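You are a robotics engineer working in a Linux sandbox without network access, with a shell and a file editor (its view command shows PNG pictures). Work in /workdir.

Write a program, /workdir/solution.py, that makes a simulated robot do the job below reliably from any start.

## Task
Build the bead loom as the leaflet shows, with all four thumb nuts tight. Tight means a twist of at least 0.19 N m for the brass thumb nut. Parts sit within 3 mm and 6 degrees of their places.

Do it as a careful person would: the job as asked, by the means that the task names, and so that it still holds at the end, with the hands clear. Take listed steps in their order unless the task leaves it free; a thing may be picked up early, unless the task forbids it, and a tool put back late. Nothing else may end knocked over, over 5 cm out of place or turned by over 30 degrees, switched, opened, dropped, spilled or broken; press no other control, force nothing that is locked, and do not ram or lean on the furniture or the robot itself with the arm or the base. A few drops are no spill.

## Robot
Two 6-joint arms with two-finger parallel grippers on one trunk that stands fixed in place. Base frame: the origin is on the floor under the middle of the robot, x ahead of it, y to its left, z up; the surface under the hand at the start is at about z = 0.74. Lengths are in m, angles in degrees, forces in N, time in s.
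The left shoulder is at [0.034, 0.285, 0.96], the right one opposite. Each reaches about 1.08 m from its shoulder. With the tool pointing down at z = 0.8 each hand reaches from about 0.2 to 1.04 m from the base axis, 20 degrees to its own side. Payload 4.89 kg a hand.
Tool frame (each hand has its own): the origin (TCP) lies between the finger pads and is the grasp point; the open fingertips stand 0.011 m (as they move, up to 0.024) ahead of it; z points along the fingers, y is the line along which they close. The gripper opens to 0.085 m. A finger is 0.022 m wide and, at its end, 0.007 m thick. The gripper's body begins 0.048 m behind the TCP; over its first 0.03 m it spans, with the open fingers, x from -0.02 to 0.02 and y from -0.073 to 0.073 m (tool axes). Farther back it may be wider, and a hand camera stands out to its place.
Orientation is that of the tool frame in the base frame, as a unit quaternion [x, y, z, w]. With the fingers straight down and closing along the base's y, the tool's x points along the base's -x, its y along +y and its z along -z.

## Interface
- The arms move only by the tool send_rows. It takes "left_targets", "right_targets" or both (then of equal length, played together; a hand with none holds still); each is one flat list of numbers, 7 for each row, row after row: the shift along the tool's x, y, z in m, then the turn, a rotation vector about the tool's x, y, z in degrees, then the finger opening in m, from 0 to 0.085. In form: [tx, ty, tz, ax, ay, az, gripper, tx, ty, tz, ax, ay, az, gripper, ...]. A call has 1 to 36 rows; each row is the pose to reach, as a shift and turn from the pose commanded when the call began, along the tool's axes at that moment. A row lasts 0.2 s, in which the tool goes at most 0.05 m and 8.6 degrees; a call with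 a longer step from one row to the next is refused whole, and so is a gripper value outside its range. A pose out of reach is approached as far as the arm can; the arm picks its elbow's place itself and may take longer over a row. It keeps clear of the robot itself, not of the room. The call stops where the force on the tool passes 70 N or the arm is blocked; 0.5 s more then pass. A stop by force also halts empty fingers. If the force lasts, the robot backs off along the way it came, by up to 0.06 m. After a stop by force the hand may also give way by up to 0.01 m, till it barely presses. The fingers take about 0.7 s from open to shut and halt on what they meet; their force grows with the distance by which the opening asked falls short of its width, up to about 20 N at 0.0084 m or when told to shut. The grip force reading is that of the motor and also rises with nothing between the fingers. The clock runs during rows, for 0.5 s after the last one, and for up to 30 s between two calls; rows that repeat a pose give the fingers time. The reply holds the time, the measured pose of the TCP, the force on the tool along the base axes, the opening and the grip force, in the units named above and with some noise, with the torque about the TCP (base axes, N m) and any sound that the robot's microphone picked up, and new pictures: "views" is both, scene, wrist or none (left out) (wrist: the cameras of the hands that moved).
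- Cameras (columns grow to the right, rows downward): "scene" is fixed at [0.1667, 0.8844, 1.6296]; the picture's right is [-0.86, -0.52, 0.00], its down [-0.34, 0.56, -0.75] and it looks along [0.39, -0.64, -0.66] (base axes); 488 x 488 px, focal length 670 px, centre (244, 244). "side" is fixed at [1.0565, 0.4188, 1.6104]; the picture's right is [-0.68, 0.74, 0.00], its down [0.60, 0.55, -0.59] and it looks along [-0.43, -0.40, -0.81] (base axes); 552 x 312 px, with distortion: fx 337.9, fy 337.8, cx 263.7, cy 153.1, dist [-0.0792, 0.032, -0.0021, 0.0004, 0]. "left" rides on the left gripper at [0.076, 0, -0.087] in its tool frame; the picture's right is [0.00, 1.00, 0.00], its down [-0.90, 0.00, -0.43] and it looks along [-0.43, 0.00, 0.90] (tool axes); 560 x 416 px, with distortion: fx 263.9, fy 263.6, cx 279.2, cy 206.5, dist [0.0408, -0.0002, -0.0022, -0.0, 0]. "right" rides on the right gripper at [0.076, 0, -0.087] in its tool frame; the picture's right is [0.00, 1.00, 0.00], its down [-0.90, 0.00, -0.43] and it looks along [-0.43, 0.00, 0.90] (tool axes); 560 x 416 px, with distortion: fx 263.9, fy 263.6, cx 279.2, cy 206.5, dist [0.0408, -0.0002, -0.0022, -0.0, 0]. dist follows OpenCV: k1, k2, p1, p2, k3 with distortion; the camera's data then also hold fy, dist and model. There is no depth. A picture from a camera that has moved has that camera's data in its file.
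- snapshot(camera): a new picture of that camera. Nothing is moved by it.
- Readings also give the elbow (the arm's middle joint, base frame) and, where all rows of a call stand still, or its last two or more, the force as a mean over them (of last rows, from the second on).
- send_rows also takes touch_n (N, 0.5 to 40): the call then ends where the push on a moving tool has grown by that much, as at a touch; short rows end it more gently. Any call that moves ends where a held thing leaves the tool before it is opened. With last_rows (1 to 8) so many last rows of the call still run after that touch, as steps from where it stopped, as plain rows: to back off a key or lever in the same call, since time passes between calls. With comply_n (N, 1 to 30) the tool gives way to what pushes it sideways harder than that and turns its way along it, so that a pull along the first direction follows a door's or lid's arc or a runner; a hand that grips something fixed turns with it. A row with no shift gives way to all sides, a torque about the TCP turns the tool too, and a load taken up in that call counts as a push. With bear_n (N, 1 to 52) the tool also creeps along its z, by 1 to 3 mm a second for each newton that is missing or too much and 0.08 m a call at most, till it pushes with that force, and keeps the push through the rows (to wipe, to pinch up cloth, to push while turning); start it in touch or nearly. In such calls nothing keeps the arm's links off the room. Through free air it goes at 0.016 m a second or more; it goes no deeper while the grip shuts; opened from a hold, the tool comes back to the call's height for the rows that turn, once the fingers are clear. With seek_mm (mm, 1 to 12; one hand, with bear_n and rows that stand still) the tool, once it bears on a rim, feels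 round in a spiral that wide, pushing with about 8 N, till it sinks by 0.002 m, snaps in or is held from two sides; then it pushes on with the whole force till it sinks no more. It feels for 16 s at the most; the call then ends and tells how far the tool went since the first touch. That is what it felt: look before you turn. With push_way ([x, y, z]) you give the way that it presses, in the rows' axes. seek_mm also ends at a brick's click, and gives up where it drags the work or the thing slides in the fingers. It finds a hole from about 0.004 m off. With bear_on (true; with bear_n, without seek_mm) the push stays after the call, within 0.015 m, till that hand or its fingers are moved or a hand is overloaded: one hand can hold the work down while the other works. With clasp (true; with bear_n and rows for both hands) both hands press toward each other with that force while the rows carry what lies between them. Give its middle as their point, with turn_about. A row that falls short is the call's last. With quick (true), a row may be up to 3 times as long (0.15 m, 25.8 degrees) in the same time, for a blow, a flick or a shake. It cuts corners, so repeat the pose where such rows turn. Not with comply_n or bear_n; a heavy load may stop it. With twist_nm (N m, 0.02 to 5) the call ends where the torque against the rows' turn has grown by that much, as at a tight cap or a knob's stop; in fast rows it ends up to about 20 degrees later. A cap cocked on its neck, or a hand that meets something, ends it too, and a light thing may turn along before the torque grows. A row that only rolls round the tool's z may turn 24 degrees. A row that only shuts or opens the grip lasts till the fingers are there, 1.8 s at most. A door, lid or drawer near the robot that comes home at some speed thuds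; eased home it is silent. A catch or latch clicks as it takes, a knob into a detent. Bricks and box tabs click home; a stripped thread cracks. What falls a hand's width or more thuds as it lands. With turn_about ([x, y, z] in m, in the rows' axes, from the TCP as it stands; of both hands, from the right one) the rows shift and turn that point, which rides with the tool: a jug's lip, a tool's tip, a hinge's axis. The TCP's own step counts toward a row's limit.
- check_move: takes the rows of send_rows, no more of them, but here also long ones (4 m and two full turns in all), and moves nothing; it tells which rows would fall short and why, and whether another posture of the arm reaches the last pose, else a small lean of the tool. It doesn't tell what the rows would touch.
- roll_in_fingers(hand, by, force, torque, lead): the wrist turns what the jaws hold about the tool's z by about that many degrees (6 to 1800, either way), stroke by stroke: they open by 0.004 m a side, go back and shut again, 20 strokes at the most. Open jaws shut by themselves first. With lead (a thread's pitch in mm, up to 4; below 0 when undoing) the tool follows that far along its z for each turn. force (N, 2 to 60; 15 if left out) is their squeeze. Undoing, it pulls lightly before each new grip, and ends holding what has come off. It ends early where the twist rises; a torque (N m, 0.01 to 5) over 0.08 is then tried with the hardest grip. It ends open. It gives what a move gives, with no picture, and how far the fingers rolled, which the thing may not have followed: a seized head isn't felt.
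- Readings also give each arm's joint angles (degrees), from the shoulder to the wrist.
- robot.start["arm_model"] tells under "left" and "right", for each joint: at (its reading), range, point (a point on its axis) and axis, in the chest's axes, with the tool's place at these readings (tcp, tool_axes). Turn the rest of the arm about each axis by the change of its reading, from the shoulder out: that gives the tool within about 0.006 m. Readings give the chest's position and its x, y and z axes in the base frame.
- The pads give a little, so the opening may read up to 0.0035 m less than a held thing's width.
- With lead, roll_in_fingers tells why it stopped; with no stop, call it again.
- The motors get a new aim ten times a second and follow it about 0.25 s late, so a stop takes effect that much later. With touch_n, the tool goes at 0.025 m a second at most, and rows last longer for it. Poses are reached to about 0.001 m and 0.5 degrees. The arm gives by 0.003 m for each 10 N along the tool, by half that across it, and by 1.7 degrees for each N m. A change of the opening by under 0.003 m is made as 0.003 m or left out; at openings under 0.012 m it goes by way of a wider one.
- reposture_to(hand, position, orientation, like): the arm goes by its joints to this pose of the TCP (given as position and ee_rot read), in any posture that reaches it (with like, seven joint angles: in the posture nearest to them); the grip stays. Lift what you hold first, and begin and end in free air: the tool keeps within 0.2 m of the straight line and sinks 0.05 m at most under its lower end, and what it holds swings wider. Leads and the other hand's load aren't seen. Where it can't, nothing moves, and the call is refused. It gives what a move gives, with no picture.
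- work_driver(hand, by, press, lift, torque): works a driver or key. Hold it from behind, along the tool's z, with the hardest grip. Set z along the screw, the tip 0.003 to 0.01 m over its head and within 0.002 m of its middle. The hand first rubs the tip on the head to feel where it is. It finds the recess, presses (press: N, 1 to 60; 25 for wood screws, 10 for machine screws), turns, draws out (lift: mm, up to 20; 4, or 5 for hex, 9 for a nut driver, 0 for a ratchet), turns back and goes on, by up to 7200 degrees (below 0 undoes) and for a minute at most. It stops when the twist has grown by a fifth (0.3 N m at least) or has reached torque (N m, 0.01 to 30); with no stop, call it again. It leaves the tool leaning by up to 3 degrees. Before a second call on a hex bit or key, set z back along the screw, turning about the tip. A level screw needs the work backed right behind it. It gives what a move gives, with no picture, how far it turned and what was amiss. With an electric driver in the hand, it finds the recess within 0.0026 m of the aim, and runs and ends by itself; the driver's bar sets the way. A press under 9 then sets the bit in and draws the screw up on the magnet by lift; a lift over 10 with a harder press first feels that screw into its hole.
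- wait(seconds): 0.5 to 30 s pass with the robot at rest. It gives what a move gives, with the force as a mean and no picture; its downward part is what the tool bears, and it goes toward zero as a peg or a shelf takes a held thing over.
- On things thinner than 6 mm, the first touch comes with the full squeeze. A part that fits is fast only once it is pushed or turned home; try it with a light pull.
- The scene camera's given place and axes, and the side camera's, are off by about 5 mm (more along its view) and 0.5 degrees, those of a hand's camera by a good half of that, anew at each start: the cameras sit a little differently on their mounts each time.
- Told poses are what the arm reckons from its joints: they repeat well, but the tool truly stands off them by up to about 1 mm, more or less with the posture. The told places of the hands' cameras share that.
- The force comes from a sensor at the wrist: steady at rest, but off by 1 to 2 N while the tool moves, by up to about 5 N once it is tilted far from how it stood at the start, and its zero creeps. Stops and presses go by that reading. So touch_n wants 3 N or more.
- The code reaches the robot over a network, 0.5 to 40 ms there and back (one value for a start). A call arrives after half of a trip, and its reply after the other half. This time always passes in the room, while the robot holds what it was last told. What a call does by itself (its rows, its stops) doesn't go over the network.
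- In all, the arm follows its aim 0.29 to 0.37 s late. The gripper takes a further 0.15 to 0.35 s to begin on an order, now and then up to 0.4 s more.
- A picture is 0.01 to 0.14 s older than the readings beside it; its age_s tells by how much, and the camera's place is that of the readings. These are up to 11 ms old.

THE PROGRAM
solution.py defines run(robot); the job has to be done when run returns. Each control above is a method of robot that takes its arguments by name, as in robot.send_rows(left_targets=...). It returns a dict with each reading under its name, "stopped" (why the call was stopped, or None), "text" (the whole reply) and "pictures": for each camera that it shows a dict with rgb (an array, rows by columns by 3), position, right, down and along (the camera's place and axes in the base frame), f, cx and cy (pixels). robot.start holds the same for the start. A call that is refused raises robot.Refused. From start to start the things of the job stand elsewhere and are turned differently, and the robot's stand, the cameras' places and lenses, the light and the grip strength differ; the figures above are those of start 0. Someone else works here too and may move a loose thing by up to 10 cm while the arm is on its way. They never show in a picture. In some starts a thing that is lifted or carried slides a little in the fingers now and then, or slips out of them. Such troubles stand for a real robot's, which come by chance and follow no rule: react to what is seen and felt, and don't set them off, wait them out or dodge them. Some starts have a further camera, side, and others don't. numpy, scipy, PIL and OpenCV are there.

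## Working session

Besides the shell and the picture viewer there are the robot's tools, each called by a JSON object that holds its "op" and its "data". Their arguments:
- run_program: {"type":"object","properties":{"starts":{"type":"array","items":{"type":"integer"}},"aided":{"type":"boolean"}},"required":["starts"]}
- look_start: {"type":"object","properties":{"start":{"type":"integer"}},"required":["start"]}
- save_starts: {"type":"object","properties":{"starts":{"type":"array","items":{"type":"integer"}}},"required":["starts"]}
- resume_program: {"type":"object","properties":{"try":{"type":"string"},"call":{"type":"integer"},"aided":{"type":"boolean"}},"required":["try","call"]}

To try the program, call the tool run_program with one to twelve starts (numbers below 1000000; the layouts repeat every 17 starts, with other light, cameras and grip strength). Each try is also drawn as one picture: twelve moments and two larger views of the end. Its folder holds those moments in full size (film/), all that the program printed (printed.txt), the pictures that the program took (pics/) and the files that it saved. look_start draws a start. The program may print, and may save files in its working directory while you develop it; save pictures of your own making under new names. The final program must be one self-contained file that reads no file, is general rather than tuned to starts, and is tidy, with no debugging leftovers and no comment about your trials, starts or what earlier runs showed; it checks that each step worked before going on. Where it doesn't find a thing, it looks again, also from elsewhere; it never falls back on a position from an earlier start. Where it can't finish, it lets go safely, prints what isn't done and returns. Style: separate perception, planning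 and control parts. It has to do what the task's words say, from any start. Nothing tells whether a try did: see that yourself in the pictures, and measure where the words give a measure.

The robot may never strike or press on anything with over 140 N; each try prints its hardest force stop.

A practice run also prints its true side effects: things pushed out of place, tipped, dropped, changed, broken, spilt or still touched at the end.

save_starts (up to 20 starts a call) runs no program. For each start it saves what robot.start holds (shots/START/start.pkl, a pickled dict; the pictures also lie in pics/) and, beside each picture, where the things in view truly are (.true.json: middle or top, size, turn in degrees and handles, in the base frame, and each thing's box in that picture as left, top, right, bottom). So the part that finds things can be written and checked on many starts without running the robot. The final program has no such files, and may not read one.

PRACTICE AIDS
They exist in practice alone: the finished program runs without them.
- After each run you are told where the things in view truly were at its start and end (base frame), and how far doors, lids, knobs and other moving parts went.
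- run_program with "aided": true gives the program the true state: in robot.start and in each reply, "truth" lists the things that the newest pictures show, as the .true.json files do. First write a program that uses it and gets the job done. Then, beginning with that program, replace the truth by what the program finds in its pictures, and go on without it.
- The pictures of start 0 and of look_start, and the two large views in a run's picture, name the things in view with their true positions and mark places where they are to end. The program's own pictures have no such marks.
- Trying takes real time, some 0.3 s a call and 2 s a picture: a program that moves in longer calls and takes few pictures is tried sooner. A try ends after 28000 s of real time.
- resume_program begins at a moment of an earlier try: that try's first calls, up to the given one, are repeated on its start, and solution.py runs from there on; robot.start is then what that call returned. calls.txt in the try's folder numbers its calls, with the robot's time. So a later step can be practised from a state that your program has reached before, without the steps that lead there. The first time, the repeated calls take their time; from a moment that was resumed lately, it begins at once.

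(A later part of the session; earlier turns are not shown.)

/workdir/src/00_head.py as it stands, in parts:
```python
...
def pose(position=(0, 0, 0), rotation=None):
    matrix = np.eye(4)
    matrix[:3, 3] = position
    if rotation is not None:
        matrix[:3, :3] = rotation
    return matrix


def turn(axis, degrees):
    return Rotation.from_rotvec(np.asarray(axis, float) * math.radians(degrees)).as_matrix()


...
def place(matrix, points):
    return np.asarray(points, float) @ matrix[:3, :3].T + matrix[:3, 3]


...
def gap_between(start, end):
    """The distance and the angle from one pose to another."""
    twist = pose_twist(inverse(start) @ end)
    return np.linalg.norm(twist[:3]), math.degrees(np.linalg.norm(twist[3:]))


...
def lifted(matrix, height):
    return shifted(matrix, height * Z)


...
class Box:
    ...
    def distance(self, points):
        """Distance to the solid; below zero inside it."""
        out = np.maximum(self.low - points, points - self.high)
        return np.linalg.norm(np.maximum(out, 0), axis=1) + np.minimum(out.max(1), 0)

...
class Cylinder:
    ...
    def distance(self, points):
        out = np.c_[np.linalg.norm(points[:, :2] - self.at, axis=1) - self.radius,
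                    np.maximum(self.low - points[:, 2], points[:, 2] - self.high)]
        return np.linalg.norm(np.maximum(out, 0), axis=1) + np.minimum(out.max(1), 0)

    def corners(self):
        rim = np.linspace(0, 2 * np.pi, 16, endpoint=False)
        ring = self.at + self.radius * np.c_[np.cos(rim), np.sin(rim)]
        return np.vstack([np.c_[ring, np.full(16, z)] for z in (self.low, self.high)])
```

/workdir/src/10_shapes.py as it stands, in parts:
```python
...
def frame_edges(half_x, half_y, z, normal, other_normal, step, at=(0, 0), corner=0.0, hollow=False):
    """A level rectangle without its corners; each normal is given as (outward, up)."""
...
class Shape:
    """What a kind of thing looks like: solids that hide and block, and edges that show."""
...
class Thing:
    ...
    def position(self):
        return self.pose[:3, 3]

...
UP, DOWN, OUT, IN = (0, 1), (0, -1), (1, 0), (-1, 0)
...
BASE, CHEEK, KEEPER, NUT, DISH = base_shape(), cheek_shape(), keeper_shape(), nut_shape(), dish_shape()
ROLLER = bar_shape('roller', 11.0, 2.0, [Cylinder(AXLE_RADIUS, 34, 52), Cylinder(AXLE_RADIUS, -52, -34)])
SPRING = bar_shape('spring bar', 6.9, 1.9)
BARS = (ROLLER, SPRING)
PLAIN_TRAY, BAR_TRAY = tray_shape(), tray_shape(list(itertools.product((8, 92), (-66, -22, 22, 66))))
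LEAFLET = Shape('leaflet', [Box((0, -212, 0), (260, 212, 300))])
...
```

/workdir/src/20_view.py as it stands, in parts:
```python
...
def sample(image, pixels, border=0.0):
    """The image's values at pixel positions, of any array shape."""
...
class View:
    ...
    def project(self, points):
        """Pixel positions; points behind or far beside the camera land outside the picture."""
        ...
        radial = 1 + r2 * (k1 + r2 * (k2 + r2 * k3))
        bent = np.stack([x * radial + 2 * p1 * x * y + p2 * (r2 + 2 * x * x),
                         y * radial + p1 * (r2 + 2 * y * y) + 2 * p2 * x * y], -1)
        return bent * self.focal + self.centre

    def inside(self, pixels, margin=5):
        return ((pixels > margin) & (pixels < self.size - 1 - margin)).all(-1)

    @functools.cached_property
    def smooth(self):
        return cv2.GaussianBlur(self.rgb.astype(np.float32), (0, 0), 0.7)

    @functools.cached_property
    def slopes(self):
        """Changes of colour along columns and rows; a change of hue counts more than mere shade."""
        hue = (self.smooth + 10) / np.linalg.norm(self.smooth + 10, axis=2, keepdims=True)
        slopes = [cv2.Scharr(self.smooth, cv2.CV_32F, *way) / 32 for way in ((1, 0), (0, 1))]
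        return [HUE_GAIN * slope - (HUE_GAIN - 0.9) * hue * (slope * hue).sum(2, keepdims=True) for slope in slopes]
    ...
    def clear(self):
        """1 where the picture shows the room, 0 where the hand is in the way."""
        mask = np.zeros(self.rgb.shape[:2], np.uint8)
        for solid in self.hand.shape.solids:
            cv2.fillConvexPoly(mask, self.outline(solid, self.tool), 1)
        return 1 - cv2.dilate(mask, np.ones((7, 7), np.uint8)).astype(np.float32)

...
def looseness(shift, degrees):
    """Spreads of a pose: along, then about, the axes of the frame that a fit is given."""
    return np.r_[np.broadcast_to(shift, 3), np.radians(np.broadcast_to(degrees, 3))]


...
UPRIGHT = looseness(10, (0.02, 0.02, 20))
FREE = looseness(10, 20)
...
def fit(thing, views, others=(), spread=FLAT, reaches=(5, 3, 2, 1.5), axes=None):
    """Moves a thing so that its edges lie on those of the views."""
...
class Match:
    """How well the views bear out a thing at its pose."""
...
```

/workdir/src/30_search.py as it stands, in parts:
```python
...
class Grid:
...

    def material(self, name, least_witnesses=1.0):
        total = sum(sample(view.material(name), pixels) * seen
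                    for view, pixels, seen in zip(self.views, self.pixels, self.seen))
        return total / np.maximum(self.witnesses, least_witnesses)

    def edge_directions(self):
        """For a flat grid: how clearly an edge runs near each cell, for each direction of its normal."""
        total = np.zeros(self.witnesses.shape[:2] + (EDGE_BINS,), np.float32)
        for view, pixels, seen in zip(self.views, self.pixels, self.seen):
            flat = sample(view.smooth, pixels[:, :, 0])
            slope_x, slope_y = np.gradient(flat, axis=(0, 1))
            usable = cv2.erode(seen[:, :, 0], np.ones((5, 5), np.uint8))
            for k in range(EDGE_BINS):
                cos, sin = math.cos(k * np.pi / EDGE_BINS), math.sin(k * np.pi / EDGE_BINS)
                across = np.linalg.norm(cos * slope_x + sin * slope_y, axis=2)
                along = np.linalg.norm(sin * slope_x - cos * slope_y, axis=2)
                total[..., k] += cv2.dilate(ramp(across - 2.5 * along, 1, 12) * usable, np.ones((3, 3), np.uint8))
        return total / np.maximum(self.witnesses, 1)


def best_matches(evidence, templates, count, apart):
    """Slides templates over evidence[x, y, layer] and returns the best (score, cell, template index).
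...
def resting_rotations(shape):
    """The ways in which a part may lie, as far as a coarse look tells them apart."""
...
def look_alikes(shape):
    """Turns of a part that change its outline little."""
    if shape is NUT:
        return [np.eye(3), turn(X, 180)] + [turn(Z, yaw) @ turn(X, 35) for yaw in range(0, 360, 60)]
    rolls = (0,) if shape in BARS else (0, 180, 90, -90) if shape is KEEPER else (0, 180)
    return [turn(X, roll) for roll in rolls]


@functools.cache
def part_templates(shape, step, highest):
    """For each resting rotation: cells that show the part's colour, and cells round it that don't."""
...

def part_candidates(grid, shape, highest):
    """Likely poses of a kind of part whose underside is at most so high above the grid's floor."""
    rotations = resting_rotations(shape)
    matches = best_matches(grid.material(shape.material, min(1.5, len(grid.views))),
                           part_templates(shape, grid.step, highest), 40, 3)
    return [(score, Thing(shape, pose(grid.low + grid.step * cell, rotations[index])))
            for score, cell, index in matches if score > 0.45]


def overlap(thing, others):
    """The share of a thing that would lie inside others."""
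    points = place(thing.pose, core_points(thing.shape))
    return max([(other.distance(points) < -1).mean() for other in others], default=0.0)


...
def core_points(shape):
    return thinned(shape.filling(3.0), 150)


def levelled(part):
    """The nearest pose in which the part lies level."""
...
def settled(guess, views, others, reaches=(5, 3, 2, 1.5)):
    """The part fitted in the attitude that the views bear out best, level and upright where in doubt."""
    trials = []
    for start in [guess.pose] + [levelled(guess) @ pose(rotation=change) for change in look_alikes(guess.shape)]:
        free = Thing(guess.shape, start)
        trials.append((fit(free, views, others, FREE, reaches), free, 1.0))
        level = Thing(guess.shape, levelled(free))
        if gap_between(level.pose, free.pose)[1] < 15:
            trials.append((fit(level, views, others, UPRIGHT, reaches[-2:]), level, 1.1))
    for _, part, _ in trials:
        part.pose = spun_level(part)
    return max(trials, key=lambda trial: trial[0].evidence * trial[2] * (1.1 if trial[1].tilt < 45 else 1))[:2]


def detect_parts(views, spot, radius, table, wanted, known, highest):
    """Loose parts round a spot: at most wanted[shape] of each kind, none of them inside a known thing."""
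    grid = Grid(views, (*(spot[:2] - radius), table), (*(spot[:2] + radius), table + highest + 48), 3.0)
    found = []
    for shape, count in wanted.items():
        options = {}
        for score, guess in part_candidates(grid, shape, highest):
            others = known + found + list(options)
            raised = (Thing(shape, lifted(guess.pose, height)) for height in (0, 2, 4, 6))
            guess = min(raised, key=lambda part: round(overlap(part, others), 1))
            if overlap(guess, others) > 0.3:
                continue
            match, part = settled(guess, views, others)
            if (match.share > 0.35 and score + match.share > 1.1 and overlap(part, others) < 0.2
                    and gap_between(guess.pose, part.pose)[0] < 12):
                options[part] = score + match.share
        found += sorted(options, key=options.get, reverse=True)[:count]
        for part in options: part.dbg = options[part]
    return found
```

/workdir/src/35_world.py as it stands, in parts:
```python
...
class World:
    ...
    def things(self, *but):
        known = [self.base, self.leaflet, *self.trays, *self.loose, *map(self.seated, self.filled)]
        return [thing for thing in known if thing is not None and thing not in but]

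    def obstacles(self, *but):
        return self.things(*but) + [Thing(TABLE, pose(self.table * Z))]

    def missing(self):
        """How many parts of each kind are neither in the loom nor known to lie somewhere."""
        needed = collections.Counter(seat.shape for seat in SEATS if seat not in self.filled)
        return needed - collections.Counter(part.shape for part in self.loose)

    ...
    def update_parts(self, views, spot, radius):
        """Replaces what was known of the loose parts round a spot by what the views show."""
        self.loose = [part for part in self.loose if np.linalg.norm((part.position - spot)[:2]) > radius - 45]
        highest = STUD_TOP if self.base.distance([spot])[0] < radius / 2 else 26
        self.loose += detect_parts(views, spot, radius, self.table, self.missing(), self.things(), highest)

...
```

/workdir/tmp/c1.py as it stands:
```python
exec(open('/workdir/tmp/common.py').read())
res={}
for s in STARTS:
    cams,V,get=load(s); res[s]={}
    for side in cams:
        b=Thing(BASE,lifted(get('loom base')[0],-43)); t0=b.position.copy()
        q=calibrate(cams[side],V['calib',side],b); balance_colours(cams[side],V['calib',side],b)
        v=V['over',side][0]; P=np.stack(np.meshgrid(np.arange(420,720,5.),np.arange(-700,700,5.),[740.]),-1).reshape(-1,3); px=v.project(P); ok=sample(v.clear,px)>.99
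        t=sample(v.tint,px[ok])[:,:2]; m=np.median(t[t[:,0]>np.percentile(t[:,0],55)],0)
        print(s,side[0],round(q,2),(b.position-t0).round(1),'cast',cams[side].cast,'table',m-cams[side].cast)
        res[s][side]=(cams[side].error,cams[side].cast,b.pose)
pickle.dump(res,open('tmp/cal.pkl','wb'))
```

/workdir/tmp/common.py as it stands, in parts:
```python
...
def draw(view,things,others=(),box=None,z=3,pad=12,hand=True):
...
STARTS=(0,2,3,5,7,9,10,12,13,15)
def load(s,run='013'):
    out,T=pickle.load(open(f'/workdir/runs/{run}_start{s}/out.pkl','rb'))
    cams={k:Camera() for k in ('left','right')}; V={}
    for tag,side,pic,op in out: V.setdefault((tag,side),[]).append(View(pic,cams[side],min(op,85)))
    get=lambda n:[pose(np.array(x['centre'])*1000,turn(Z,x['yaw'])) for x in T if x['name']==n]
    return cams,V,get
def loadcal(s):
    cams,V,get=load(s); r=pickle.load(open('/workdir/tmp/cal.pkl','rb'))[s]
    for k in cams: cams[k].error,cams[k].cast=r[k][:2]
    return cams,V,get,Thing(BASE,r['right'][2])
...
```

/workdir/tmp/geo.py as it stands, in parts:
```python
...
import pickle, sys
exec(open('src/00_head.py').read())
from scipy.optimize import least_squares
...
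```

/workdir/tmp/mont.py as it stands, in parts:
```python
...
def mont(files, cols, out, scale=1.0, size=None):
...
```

View /workdir/tmp/a.png

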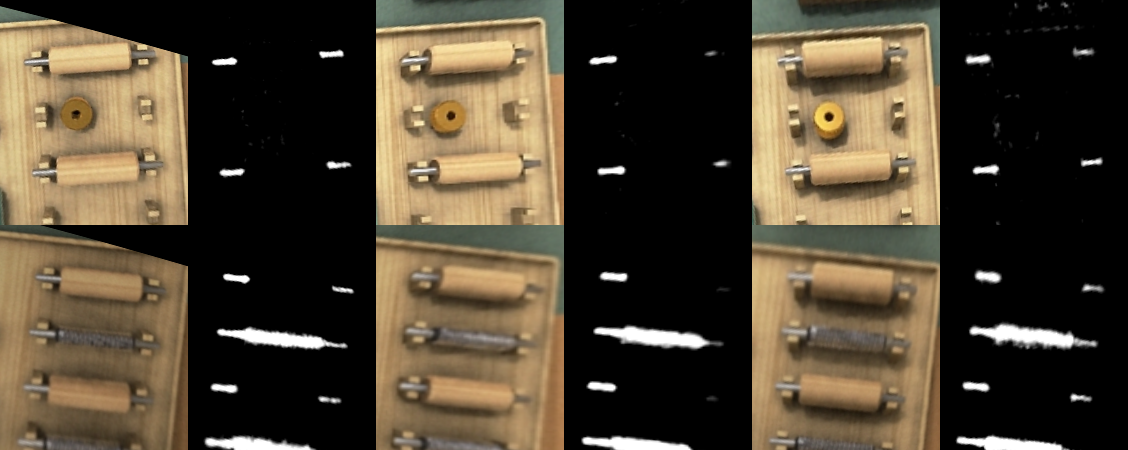

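```bash
cd /workdir && python - <<'E'
p='src/00_head.py'; s=open(p).read()
s=s.replace('''        return np.vstack([np.c_[ring, np.full(16, z)] for z in (self.low, self.high)])
''','''        return np.vstack([np.c_[ring, np.full(16, z)] for z in (self.low, self.high)])

    shell = corners
''')
open(p,'w').write(s)
p='src/20_view.py'; s=open(p).read()
a=s.index('        mask = np.zeros(self.rgb.shape[:2], np.uint8)\n        for solid in self.hand'); b=s.index('    @functools.cached_property\n    def tint')
s=s[:a]+'''        return self.beside([self.hand])

    def beside(self, things):
        """1 where the picture shows none of the things, else 0."""
        mask = np.zeros(self.rgb.shape[:2], np.uint8)
        for thing in things:
            for solid in thing.shape.solids:
                points = place(thing.pose, solid.shell())
                points = points[(points - self.eye) @ self.pose[:3, 2] > 5]
                if len(points):
                    cv2.fillConvexPoly(mask, cv2.convexHull(np.round(self.project(points)).astype(np.int32)), 1)
        return 1 - cv2.dilate(mask, np.ones((7, 7), np.uint8)).astype(np.float32)

'''+s[b:]
open(p,'w').write(s)
p='src/30_search.py'; s=open(p).read()
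a=s.index('    def material(self, name'); b=s.index('    def edge_directions')
s=s[:a]+'''    def material(self, name, explained=()):
        """How much each cell looks like a material, leaving out what the views show of some known things."""
        total = witnesses = 0
        for view, pixels in zip(self.views, self.pixels):
            usable = view.clear * view.beside(explained)
            total, witnesses = total + sample(view.material(name) * usable, pixels), witnesses + sample(usable, pixels)
        return total / np.maximum(witnesses, 1.5 if explained else 1.0)

'''+s[b:]
a=s.index('def part_candidates'); b=s.index('def overlap')
s=s[:a]+'''def part_candidates(grid, shape, highest, known):
    """Likely poses of a kind of part whose underside is at most so high above the grid's floor."""
    rotations = resting_rotations(shape)
    explained = [thing for thing in known if thing.shape is LEAFLET or thing.shape.material == shape.material]
    matches = best_matches(grid.material(shape.material, explained), part_templates(shape, grid.step, highest), 24, 3)
    return [(score, Thing(shape, pose(grid.low + grid.step * cell, rotations[index])))
            for score, cell, index in matches if score > 0.4]


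'''+s[b:]
a=s.index('def overlap'); b=s.index('@functools.cache\ndef core_points')
s=s[:a]+'''def overlap(thing, others, depth=2.5):
    """The share of a thing that would lie deeper than this inside others."""
    points = place(thing.pose, core_points(thing.shape))
    return max([(other.distance(points) < -depth).mean() for other in others], default=0.0)


def resting(part, others):
    """The pose, moved up or down a little so that the part rests on what is under it."""
    heights = np.arange(-13.5, 9, 1.5)
    free = [overlap(Thing(part.shape, lifted(part.pose, height)), others, -0.5) < 0.03 for height in heights]
    return lifted(part.pose, heights[np.argmax(free)] if any(free) else 0)


'''+s[b:]
s=s.replace('''    trials = []
    for start in [guess.pose] + [levelled(guess) @ pose(rotation=change) for change in look_alikes(guess.shape)]:
''','''    trials, starts = [], [Thing(guess.shape, guess.pose @ pose(rotation=change)) for change in look_alikes(guess.shape)]
    for start in [guess.pose] + [resting(start, others) for start in starts]:
''')
s=s.replace('''        for score, guess in part_candidates(grid, shape, highest):
            others = known + found + list(options)
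            raised = (Thing(shape, lifted(guess.pose, height)) for height in (0, 2, 4, 6))
            guess = min(raised, key=lambda part: round(overlap(part, others), 1))
            if overlap(guess, others) > 0.3:
                continue
            match, part = settled(guess, views, others)
            if (match.share > 0.35 and score + match.share > 1.1 and overlap(part, others) < 0.2
                    and gap_between(guess.pose, part.pose)[0] < 12):
''','''        for score, guess in part_candidates(grid, shape, highest, known + found):
            others = known + found + list(options)
            if overlap(guess, options) > 0.1:
                continue
            match, part = settled(guess, views, others)
            if (match.share > (0.35 if shape is SPRING else 0.5) and score + match.share > 1.1
                    and overlap(part, others) < 0.15 and gap_between(guess.pose, part.pose)[0] < 16):
''')
open(p,'w').write(s)
p='src/35_world.py'; s=open(p).read()
s=s.replace("self.missing(), self.things(), highest)","self.missing(), self.obstacles(), highest)")
open(p,'w').write(s)
E
sed -i "s/q=calibrate(cams\[side\],V\['calib',side\],b);/q=calibrate(cams[side],V['calib',side],b); q=calibrate(cams[side],V['calib',side]+V['over',side],b).share;/" tmp/c1.py; python tmp/c1.py | cut -c1-32 | paste - - - -; python tmp/d2.py
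```

```text
0 l 0.93 [-0.2  1.2 -0.4] cast [	0 r 0.92 [0.6 1.8 1.6] cast [ 0.	2 l 0.91 [-0.9 -0.2  0. ] cast [	2 r 0.91 [-0.8 -0.5  1.6] cast [
3 l 0.89 [-0.3  0.2 -0.2] cast [	3 r 0.91 [ 0.3 -0.   1.7] cast [	5 l 0.92 [-0.3 -0.6  0. ] cast [	5 r 0.91 [0.3 0.6 1.1] cast [ 0.
7 l 0.92 [-1.  -0.6 -0.2] cast [	7 r 0.92 [-1.1  0.4  2.4] cast [	9 l 0.94 [ 0.4 -0.1  0.5] cast [	9 r 0.94 [-0.3  0.6  0.6] cast [
10 l 0.94 [ 0.2  1.2 -0.2] cast 	10 r 0.91 [-0.   0.6  1. ] cast 	12 l 0.92 [ 0.2 -0.3  0.1] cast 	12 r 0.91 [-0.   0.3  2. ] cast 
13 l 0.92 [-0.1 -0.5  0.2] cast 	13 r 0.89 [-0.4 -0.7  1.2] cast 	15 l 0.9 [ 0.4 -0.3  1. ] cast [	15 r 0.93 [1.  0.4 1.1] cast [ 0
0 T0.83 T0.75B di(174 e2) sp(140 e3) sp(127 e3) ro(144 e2) ro(140 e2) miss [] 12
2 T0.87 T0.71B sp(139 e3) sp(131 e2 t12) ro(147 e1) ro(132 e1) miss [] 14
3 T0.75B T0.79 sp(149 e2) sp(138 e2) ro(159 e1) ro(155 e2) ch(165 e2) ch(161 e2) ch(158 e3) ch(156 e2) ke(172 e2) ke(170 e2) miss [] 12
5 T0.64 T0.75B di(165 e3 t6) sp(144 e3) sp(136 e3) ro(147 e2) ro(143 e1) nu(173 e1 t41) nu(172 e123 t39) miss [] 14
7 T0.87 T0.72B di(176 e2 t4) sp(140 e5) sp(137 e2) ro(138 e1) ro(136 e2) nu(165 e1 t14) miss [] 16
9 T0.73B T0.87 sp(152 e4) sp(133 e2) ro(164 e1) ro(156 e1) nu(175 e149 t35) miss ['cheek'] 11
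10 T0.86 T0.74B di(170 e4 t6) sp(139 e1) sp(132 e3) ro(131 e3) ro(119 e3) nu(169 e129 t35) nu(166 e119 t34) miss [] 13
12 T0.85 T0.72B di(169 e1 t4) sp(134 e4 t9) sp(128 e1) ro(134 e1) nu(153 e1 t9) miss ['roller'] 15
13 T0.87 T0.84 di(167 e2 t5) sp(129 e3) sp(127 e4 t4) ro(133 e2) ro(128 e1) nu(168 e193 t34) nu(163 e2 t34) miss [] 13
15 T0.79 T0.73B ch(164 e2) ch(157 e2) ch(152 e2) ch(152 e2) ke(162 e3) ke(161 e3) sp(143 e5) sp(142 e3) ro(159 e1) ro(153 e2) nu(169 e136 t29) miss [] 14
```

```bash
cd /workdir && sed -i "s/ q=calibrate(cams\[side\],V\['calib',side\]+V\['over',side\],b).share;/ q=q.share;/" tmp/c1.py && python tmp/c1.py >/dev/null && cat > tmp/d10.py <<'E'
exec(open('/workdir/tmp/common.py').read())
WS=pickle.load(open('tmp/worlds.pkl','rb')); offs={}
groups={'rim out':frame_edges(35, 25, 9, UP, OUT, 3, corner=7),'rim in':frame_edges(32, 22, 9, UP, IN, 3, corner=5),'foot':frame_edges(33.5, 23.5, -9, DOWN, OUT, 3, corner=7),'floor':frame_edges(31,21,-6,UP,IN,3,corner=7)}
ims=[]
for s in STARTS:
    cams,V,get,base=loadcal(s); r=pickle.load(open('/workdir/tmp/cal.pkl','rb'))[s]
    for b,p in WS[s]['trays']:
        side='left' if p[1,3]>0 else 'right'; W=V['inspect',side]; t=Thing(PLAIN_TRAY,p); m=fit(t,W,(),UPRIGHT,(6,4,2,1.5))
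        print(s,side[0],round(t.position[2]-r[side][2][2,3],1),round(m.share,2),[round(Match(Thing(BAR_TRAY,t.pose@pose(rotation=turn(Z,y))),W).evidence-m.evidence) for y in (0,180)],end=' | ')
    print()
    if s in (3,7,12):
        d=Thing(DISH,get('bead dish')[0]); fit(d,V['inspect','right'],(),UPRIGHT)
        ims+=[draw(v,[d],z=4,pad=8) for v in V['inspect','right']]
mont(ims,3,'tmp/a.png')
E
python tmp/d10.py
```

```text
0 l 0.0 0.85 [-34, -42] | 0 r -0.3 0.85 [13, -41] | 
2 l -0.0 0.87 [-49, -41] | 2 r -0.5 0.87 [5, -43] | 
3 r -0.0 0.86 [12, -42] | 3 l -0.6 0.83 [-39, -48] | 
5 l -5.0 0.6 [-34, -48] | 5 r -0.6 0.9 [8, -48] | 
7 l -0.1 0.87 [-44, -36] | 7 r -0.8 0.89 [-1, -44] | 
9 r 0.2 0.85 [14, -33] | 9 l -0.4 0.88 [-36, -45] | 
10 l -0.3 0.85 [-41, -30] | 10 r -0.4 0.87 [13, -45] | 
12 l -0.1 0.86 [-45, -39] | 12 r -0.4 0.87 [1, -39] | 
13 l -0.1 0.87 [-40, -49] | 13 r -0.1 0.83 [-47, -3] | 
15 l -0.8 0.82 [-48, -40] | 15 r 0.1 0.86 [4, -38] | 
```

View /workdir/tmp/a.png

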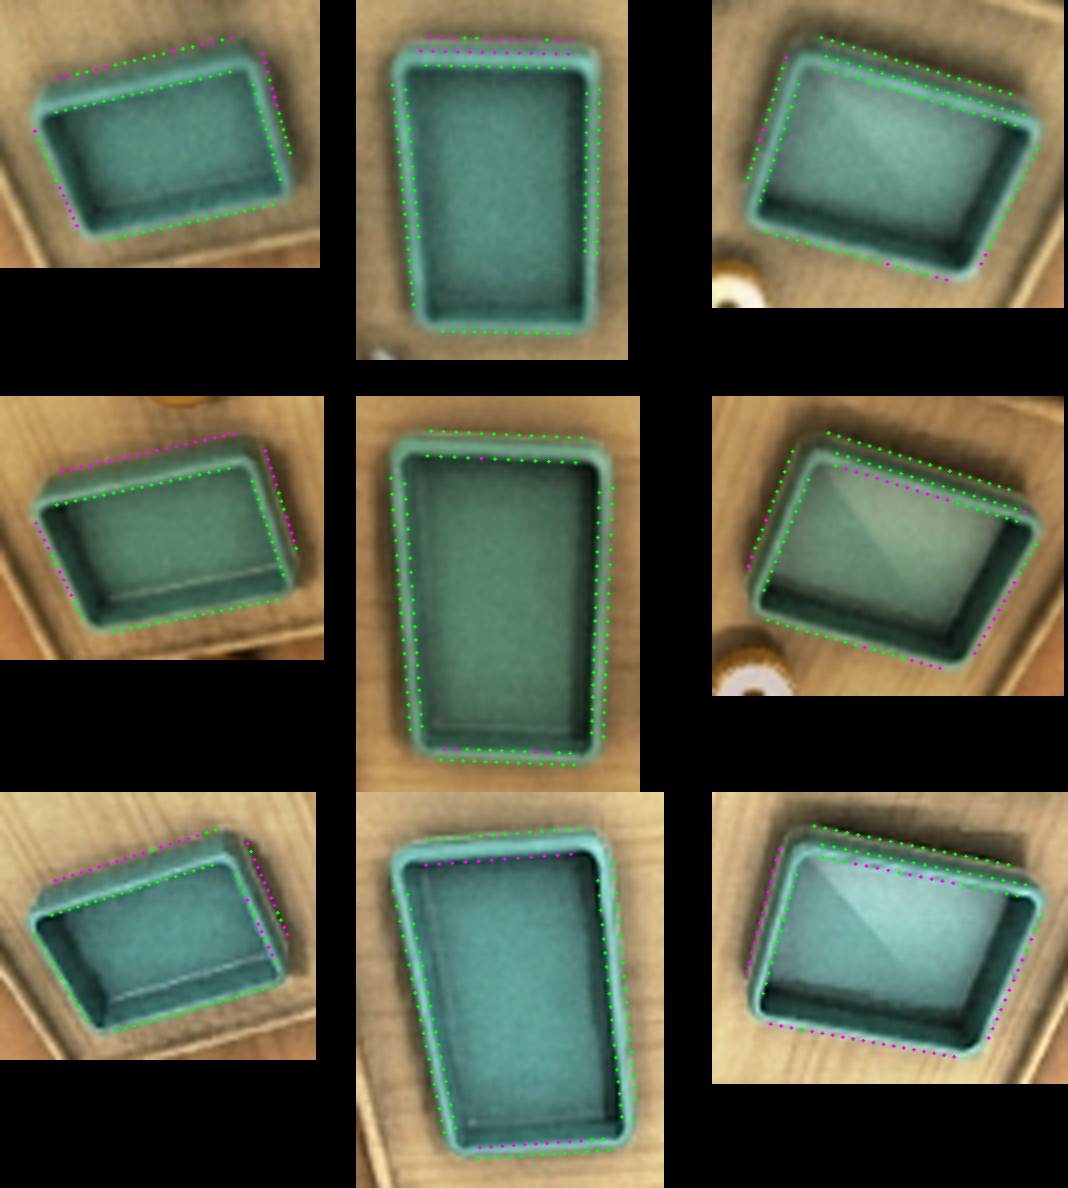

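```bash
cd /workdir && cat > tmp/d11.py <<'E'
exec(open('/workdir/tmp/common.py').read())
D={}
for s in STARTS:
    cams,V,get,base=loadcal(s); r=pickle.load(open('/workdir/tmp/cal.pkl','rb'))[s]
    for k in cams: cams[k].bias=np.array([0,0,740-r[k][2][2,3]])
    D[s]=(V,get)
def mk(p):
    o,oz,i,iz,f,fz=p
    e=[frame_edges(35-o,25-o,9-oz,UP,OUT,3,corner=5),frame_edges(32-i,22-i,9-iz,UP,IN,3,corner=3,hollow=True),frame_edges(35-f,25-f,-9+fz,DOWN,OUT,3,corner=5)]
    return Shape('dish',DISH.solids,e)
def ev(p,sp=looseness((5,5,.05),(.02,.02,5))):
    sh=mk(p); R=[]
    for s,(V,get) in D.items():
        d=Thing(sh,get('bead dish')[0]); m=fit(d,V['inspect','right'],(),sp,(2.5,1.5)); R.append((m.share,m.evidence,d.position[2]-755,d.tilt))
    return np.array(R)
p=np.array([.8,.5,0,.5,1.5,1.]); best=ev(p)[:,0].mean()
for st in (.5,.25):
  for rep in range(2):
    for k in range(6):
        for d in (st,-st):
            q=p.copy(); q[k]+=d; v=ev(q)[:,0].mean()
            if v>best: p,best=q,v; break
print(p,best); print(ev(p,FREE).T)
for sh,n,side in ((CHEEK,'loom cheek','left'),(KEEPER,'axle keeper','left'),(NUT,'brass thumb nut','right'),(ROLLER,'warp roller','right'),(SPRING,'spring bar','right')):
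    R=[]
    for s,(V,get) in D.items():
        P=[Thing(sh,p@pose(rotation=turn(X,90) if sh in BARS else None)) for p in get(n)]
        for t in P:
            z=t.position[2]
            if round(z) not in (769,753,762,747): continue
            m=fit(t,V['inspect',side],[o for o in P if o is not t],UPRIGHT); R.append((t.position[2]-z,m.share))
    print(n,np.mean(R,0),np.std(R,0))
E
python tmp/d11.py
```

```text
[-0.2   2.    0.    1.25  1.    1.25] 0.8001798629092509
[[  0.83   0.78   0.89   0.8    0.88   0.88   0.8    0.81   0.78   0.86]
 [125.37 118.85 141.8  104.38 146.6  137.34 106.13 115.77 111.84 122.2 ]
 [ -1.18  -0.44  -0.04  -1.12  -1.46   0.9   -2.02  -1.19  -0.4    0.03]
 [  3.02   1.2    0.8    3.7    3.27   1.33   4.83   5.15   2.81   1.22]]
loom cheek [-1.27  0.9 ] [0.42 0.03]
axle keeper [-0.53  0.9 ] [0.65 0.04]
brass thumb nut [-1.16  0.81] [0.55 0.04]
warp roller [-1.32  0.77] [0.71 0.04]
spring bar [-2.24  0.56] [1.46 0.09]
```

```bash
cd /workdir && grep -E "^(down|in |calib|  after|  hover|  pick)" runs/006_start16/printed.txt | cut -c1-150 | head -50
```

```text
calib 0.9644004170300421 [557.75968894 -56.11530361 740.43885952]
calib 0.9490151240983244 [557.60204742 -55.75775831 739.48959128]
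  pick cheek 0.81 0.64 [-0.05 -0.3  26.92] [-0.21 -0.09 26.76] [0.08 0.47 0.01]
  hover 0.96 [ 0.08 -0.28 -0.04] 0.1 [-1.4   0.04 -0.54] [ 0.01 -5.99  0.02]
in 62.11   t=48 [105.26  40.71 128.03] F [-0.5  0.4  0.5] T [-0.05, -0.07, 0.01] w 0.0 
down 43.91 t=50 [104.56  40.76 109.83] F [-0.1  0.4  1.6] T [-0.03, 0.0, 0.0] w 0.0 stopped in row 8 (left hand): the force on the tool changed by as 
  after 0.32 [105.07  40.16  34.42]
  pick cheek 0.78 0.6 [ 0.4   0.92 26.6 ] [ 0.35  0.43 26.08] [-0.12  0.69 -0.43]
  hover 0.96 [0.1  0.17 0.02] 0.68 [-0.65 -0.56  0.11] [-0.22  0.25 -0.19]
in 62.14   t=72 [105.37 -40.33 127.75] F [-0.2  0.2  0. ] T [0.01, 0.0, 0.03] w 14.0 
down 3.84  t=76 [104.99 -40.18  69.45] F [-0.9  2.8  1. ] T [0.06, 0.03, 0.01] w 14.0 stopped in row 17 (left hand): the force on the tool changed by 
  after 0.71 [103.97 -40.63  44.  ]
  pick cheek 0.81 0.6 [-6.90e-01  2.00e-02  2.74e+01] [-0.91 -0.04 27.55] [-0.03  0.42  0.11]
  hover 0.88 [-0.01  0.07 -0.04] 0.72 [-0.61 -0.06  0.57] [-0.06  0.31  0.13]
in 62.57   t=99 [-105.68   40.16  128.97] F [-0.4  0.1  0.5] T [0.0, -0.06, 0.01] w 14.0 
down 4.18  t=103 [-105.28   40.12   70.58] F [-0.4  2.3 -0.4] T [-0.04, -0.04, 0.01] w 14.0 stopped in row 17 (left hand): the force on the tool chang
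  after 0.68 [-106.13   39.44   44.21]
  pick cheek 0.8 0.66 [ 0.14  0.03 28.09] [-0.18 -0.14 28.16] [-0.03  0.23  0.02]
  hover 0.71 [-0.31 -0.09 -0.05] 0.6 [-1.02 -0.2   4.54] [-0.06  3.47 -0.13]
in 62.0    t=124 [-105.2   -40.32  129.08] F [-0.3  0.3  0.1] T [-0.06, -0.04, 0.02] w 14.0 
down 6.49  t=128 [-104.83  -40.14   73.58] F [0.3 0.2 0.4] T [-0.07, -0.04, 0.01] w 14.0 stopped in row 17 (left hand): the force on the tool changed 
  after 0.63 [-104.89  -40.22   41.58]
  pick dish 0.86 0.48 [-0.73  0.17 18.42] [-0.47 -0.02 18.64] [-0.12  0.4   0.32]
  hover 0.86 [ 0.51 -0.63 -0.07] 0.51 [-0.86 -0.14  1.13] [-0.01  0.38 -0.05]
in 8.34    t=154 [-0.49 -0.07 53.75] F [0.2 0.3 0.2] T [-0.04, 0.02, 0.0] w 50.0 
down 0.24  t=156 [-0.45  0.56 45.65] F [-0.1  0.   0.8] T [0.01, -0.09, 0.02] w 50.0 stopped in row 4 (right hand): the force on the tool changed by a
  after 0.9 [-0.87  0.11 27.97]
  pick spring bar 0.7 0.53 [-0.06  0.3  18.02] [-1.14 -0.06 19.13] [ 0.   -0.62 -0.08]
  hover 0.86 [-0.2  0.3 -0. ] 0.57 [-3.67 -0.29  5.29] [ 0.01 -3.19 -0.31]
in 6.33    t=180 [-85.51   0.26  77.35] F [ 0.2 -0.1  0.3] T [0.02, 0.03, 0.0] w 14.0 
down 1.93  t=181 [-85.59   0.29  72.95] F [0.1 0.1 1.7] T [0.07, -0.04, 0.02] w 14.0 stopped in row 3 (right hand): the force on the tool changed by a
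  after 0.62 [-85.26   1.7   52.89]
  pick spring bar 0.63 0.52 [ 0.57 -0.12 16.65] [ 0.44 -0.12 16.49] [-0.    0.35 -0.06]
  hover 0.82 [-0.16 -0.02  0.08] 0.53 [-4.09  0.16  6.14] [ 0.   -3.59 -0.03]
in 5.84    t=205 [85.8   0.39 75.49] F [ 0.  -0.2 -0.1] T [0.05, -0.01, 0.0] w 14.0 
down -1.96 t=206 [85.75  1.05 67.69] F [-0.5  1.8  4.1] T [0.05, 0.15, -0.08] w 14.0 
  after 0.4 [85.04  0.47 50.83]
  pick roller 0.71 0.64 [-0.38 -0.82 17.83] [-0.98 -0.16 19.02] [0.   0.15 0.11]
  hover 0.88 [ 0.13  0.22 -0.01] 0.68 [-1.06  0.76  1.57] [-0.   -0.48  0.09]
in 6.43    t=230 [-124.85   -0.57   77.25] F [ 0.  -1.4  0. ] T [0.1, -0.07, 0.03] w 22.0 
down 2.23  t=231 [-124.75   -0.61   73.05] F [-0.2 -1.   0.5] T [0.04, -0.05, 0.02] w 22.0 stopped in row 3 (right hand): the force on the tool change
  after 0.74 [-124.81    0.5    54.  ]
  pick roller 0.73 0.6 [-0.72  0.53 17.32] [-0.54  0.19 17.62] [-0.    0.66 -0.17]
  hover 0.92 [-0.2   0.    0.07] 0.57 [ 0.63 -0.34 -0.25] [-0.    0.91 -0.16]
in 6.1     t=254 [124.02  -0.29  76.42] F [-0.1 -0.7  0. ] T [0.09, -0.02, 0.01] w 22.0 
down -1.71 t=256 [124.46  -0.57  68.63] F [-0.5 -0.2  3.8] T [0.07, 0.07, 0.0] w 22.0 
  after 0.39 [123.83   0.67  50.55]
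  pick keeper 0.52 0.4 [-0.3   0.55 22.77] [-5.200e-01  1.000e-02  2.263e+01] [-0.05  2.13  0.13]
  hover 0.81 [0.25 0.15 0.02] 0.41 [-0.63 -0.52  0.33] [-0.05  1.84  0.04]
in 15.67   t=283 [104.69  39.09 102.94] F [0.2 0.3 0.7] T [-0.04, 0.01, 0.01] w 14.0 
```

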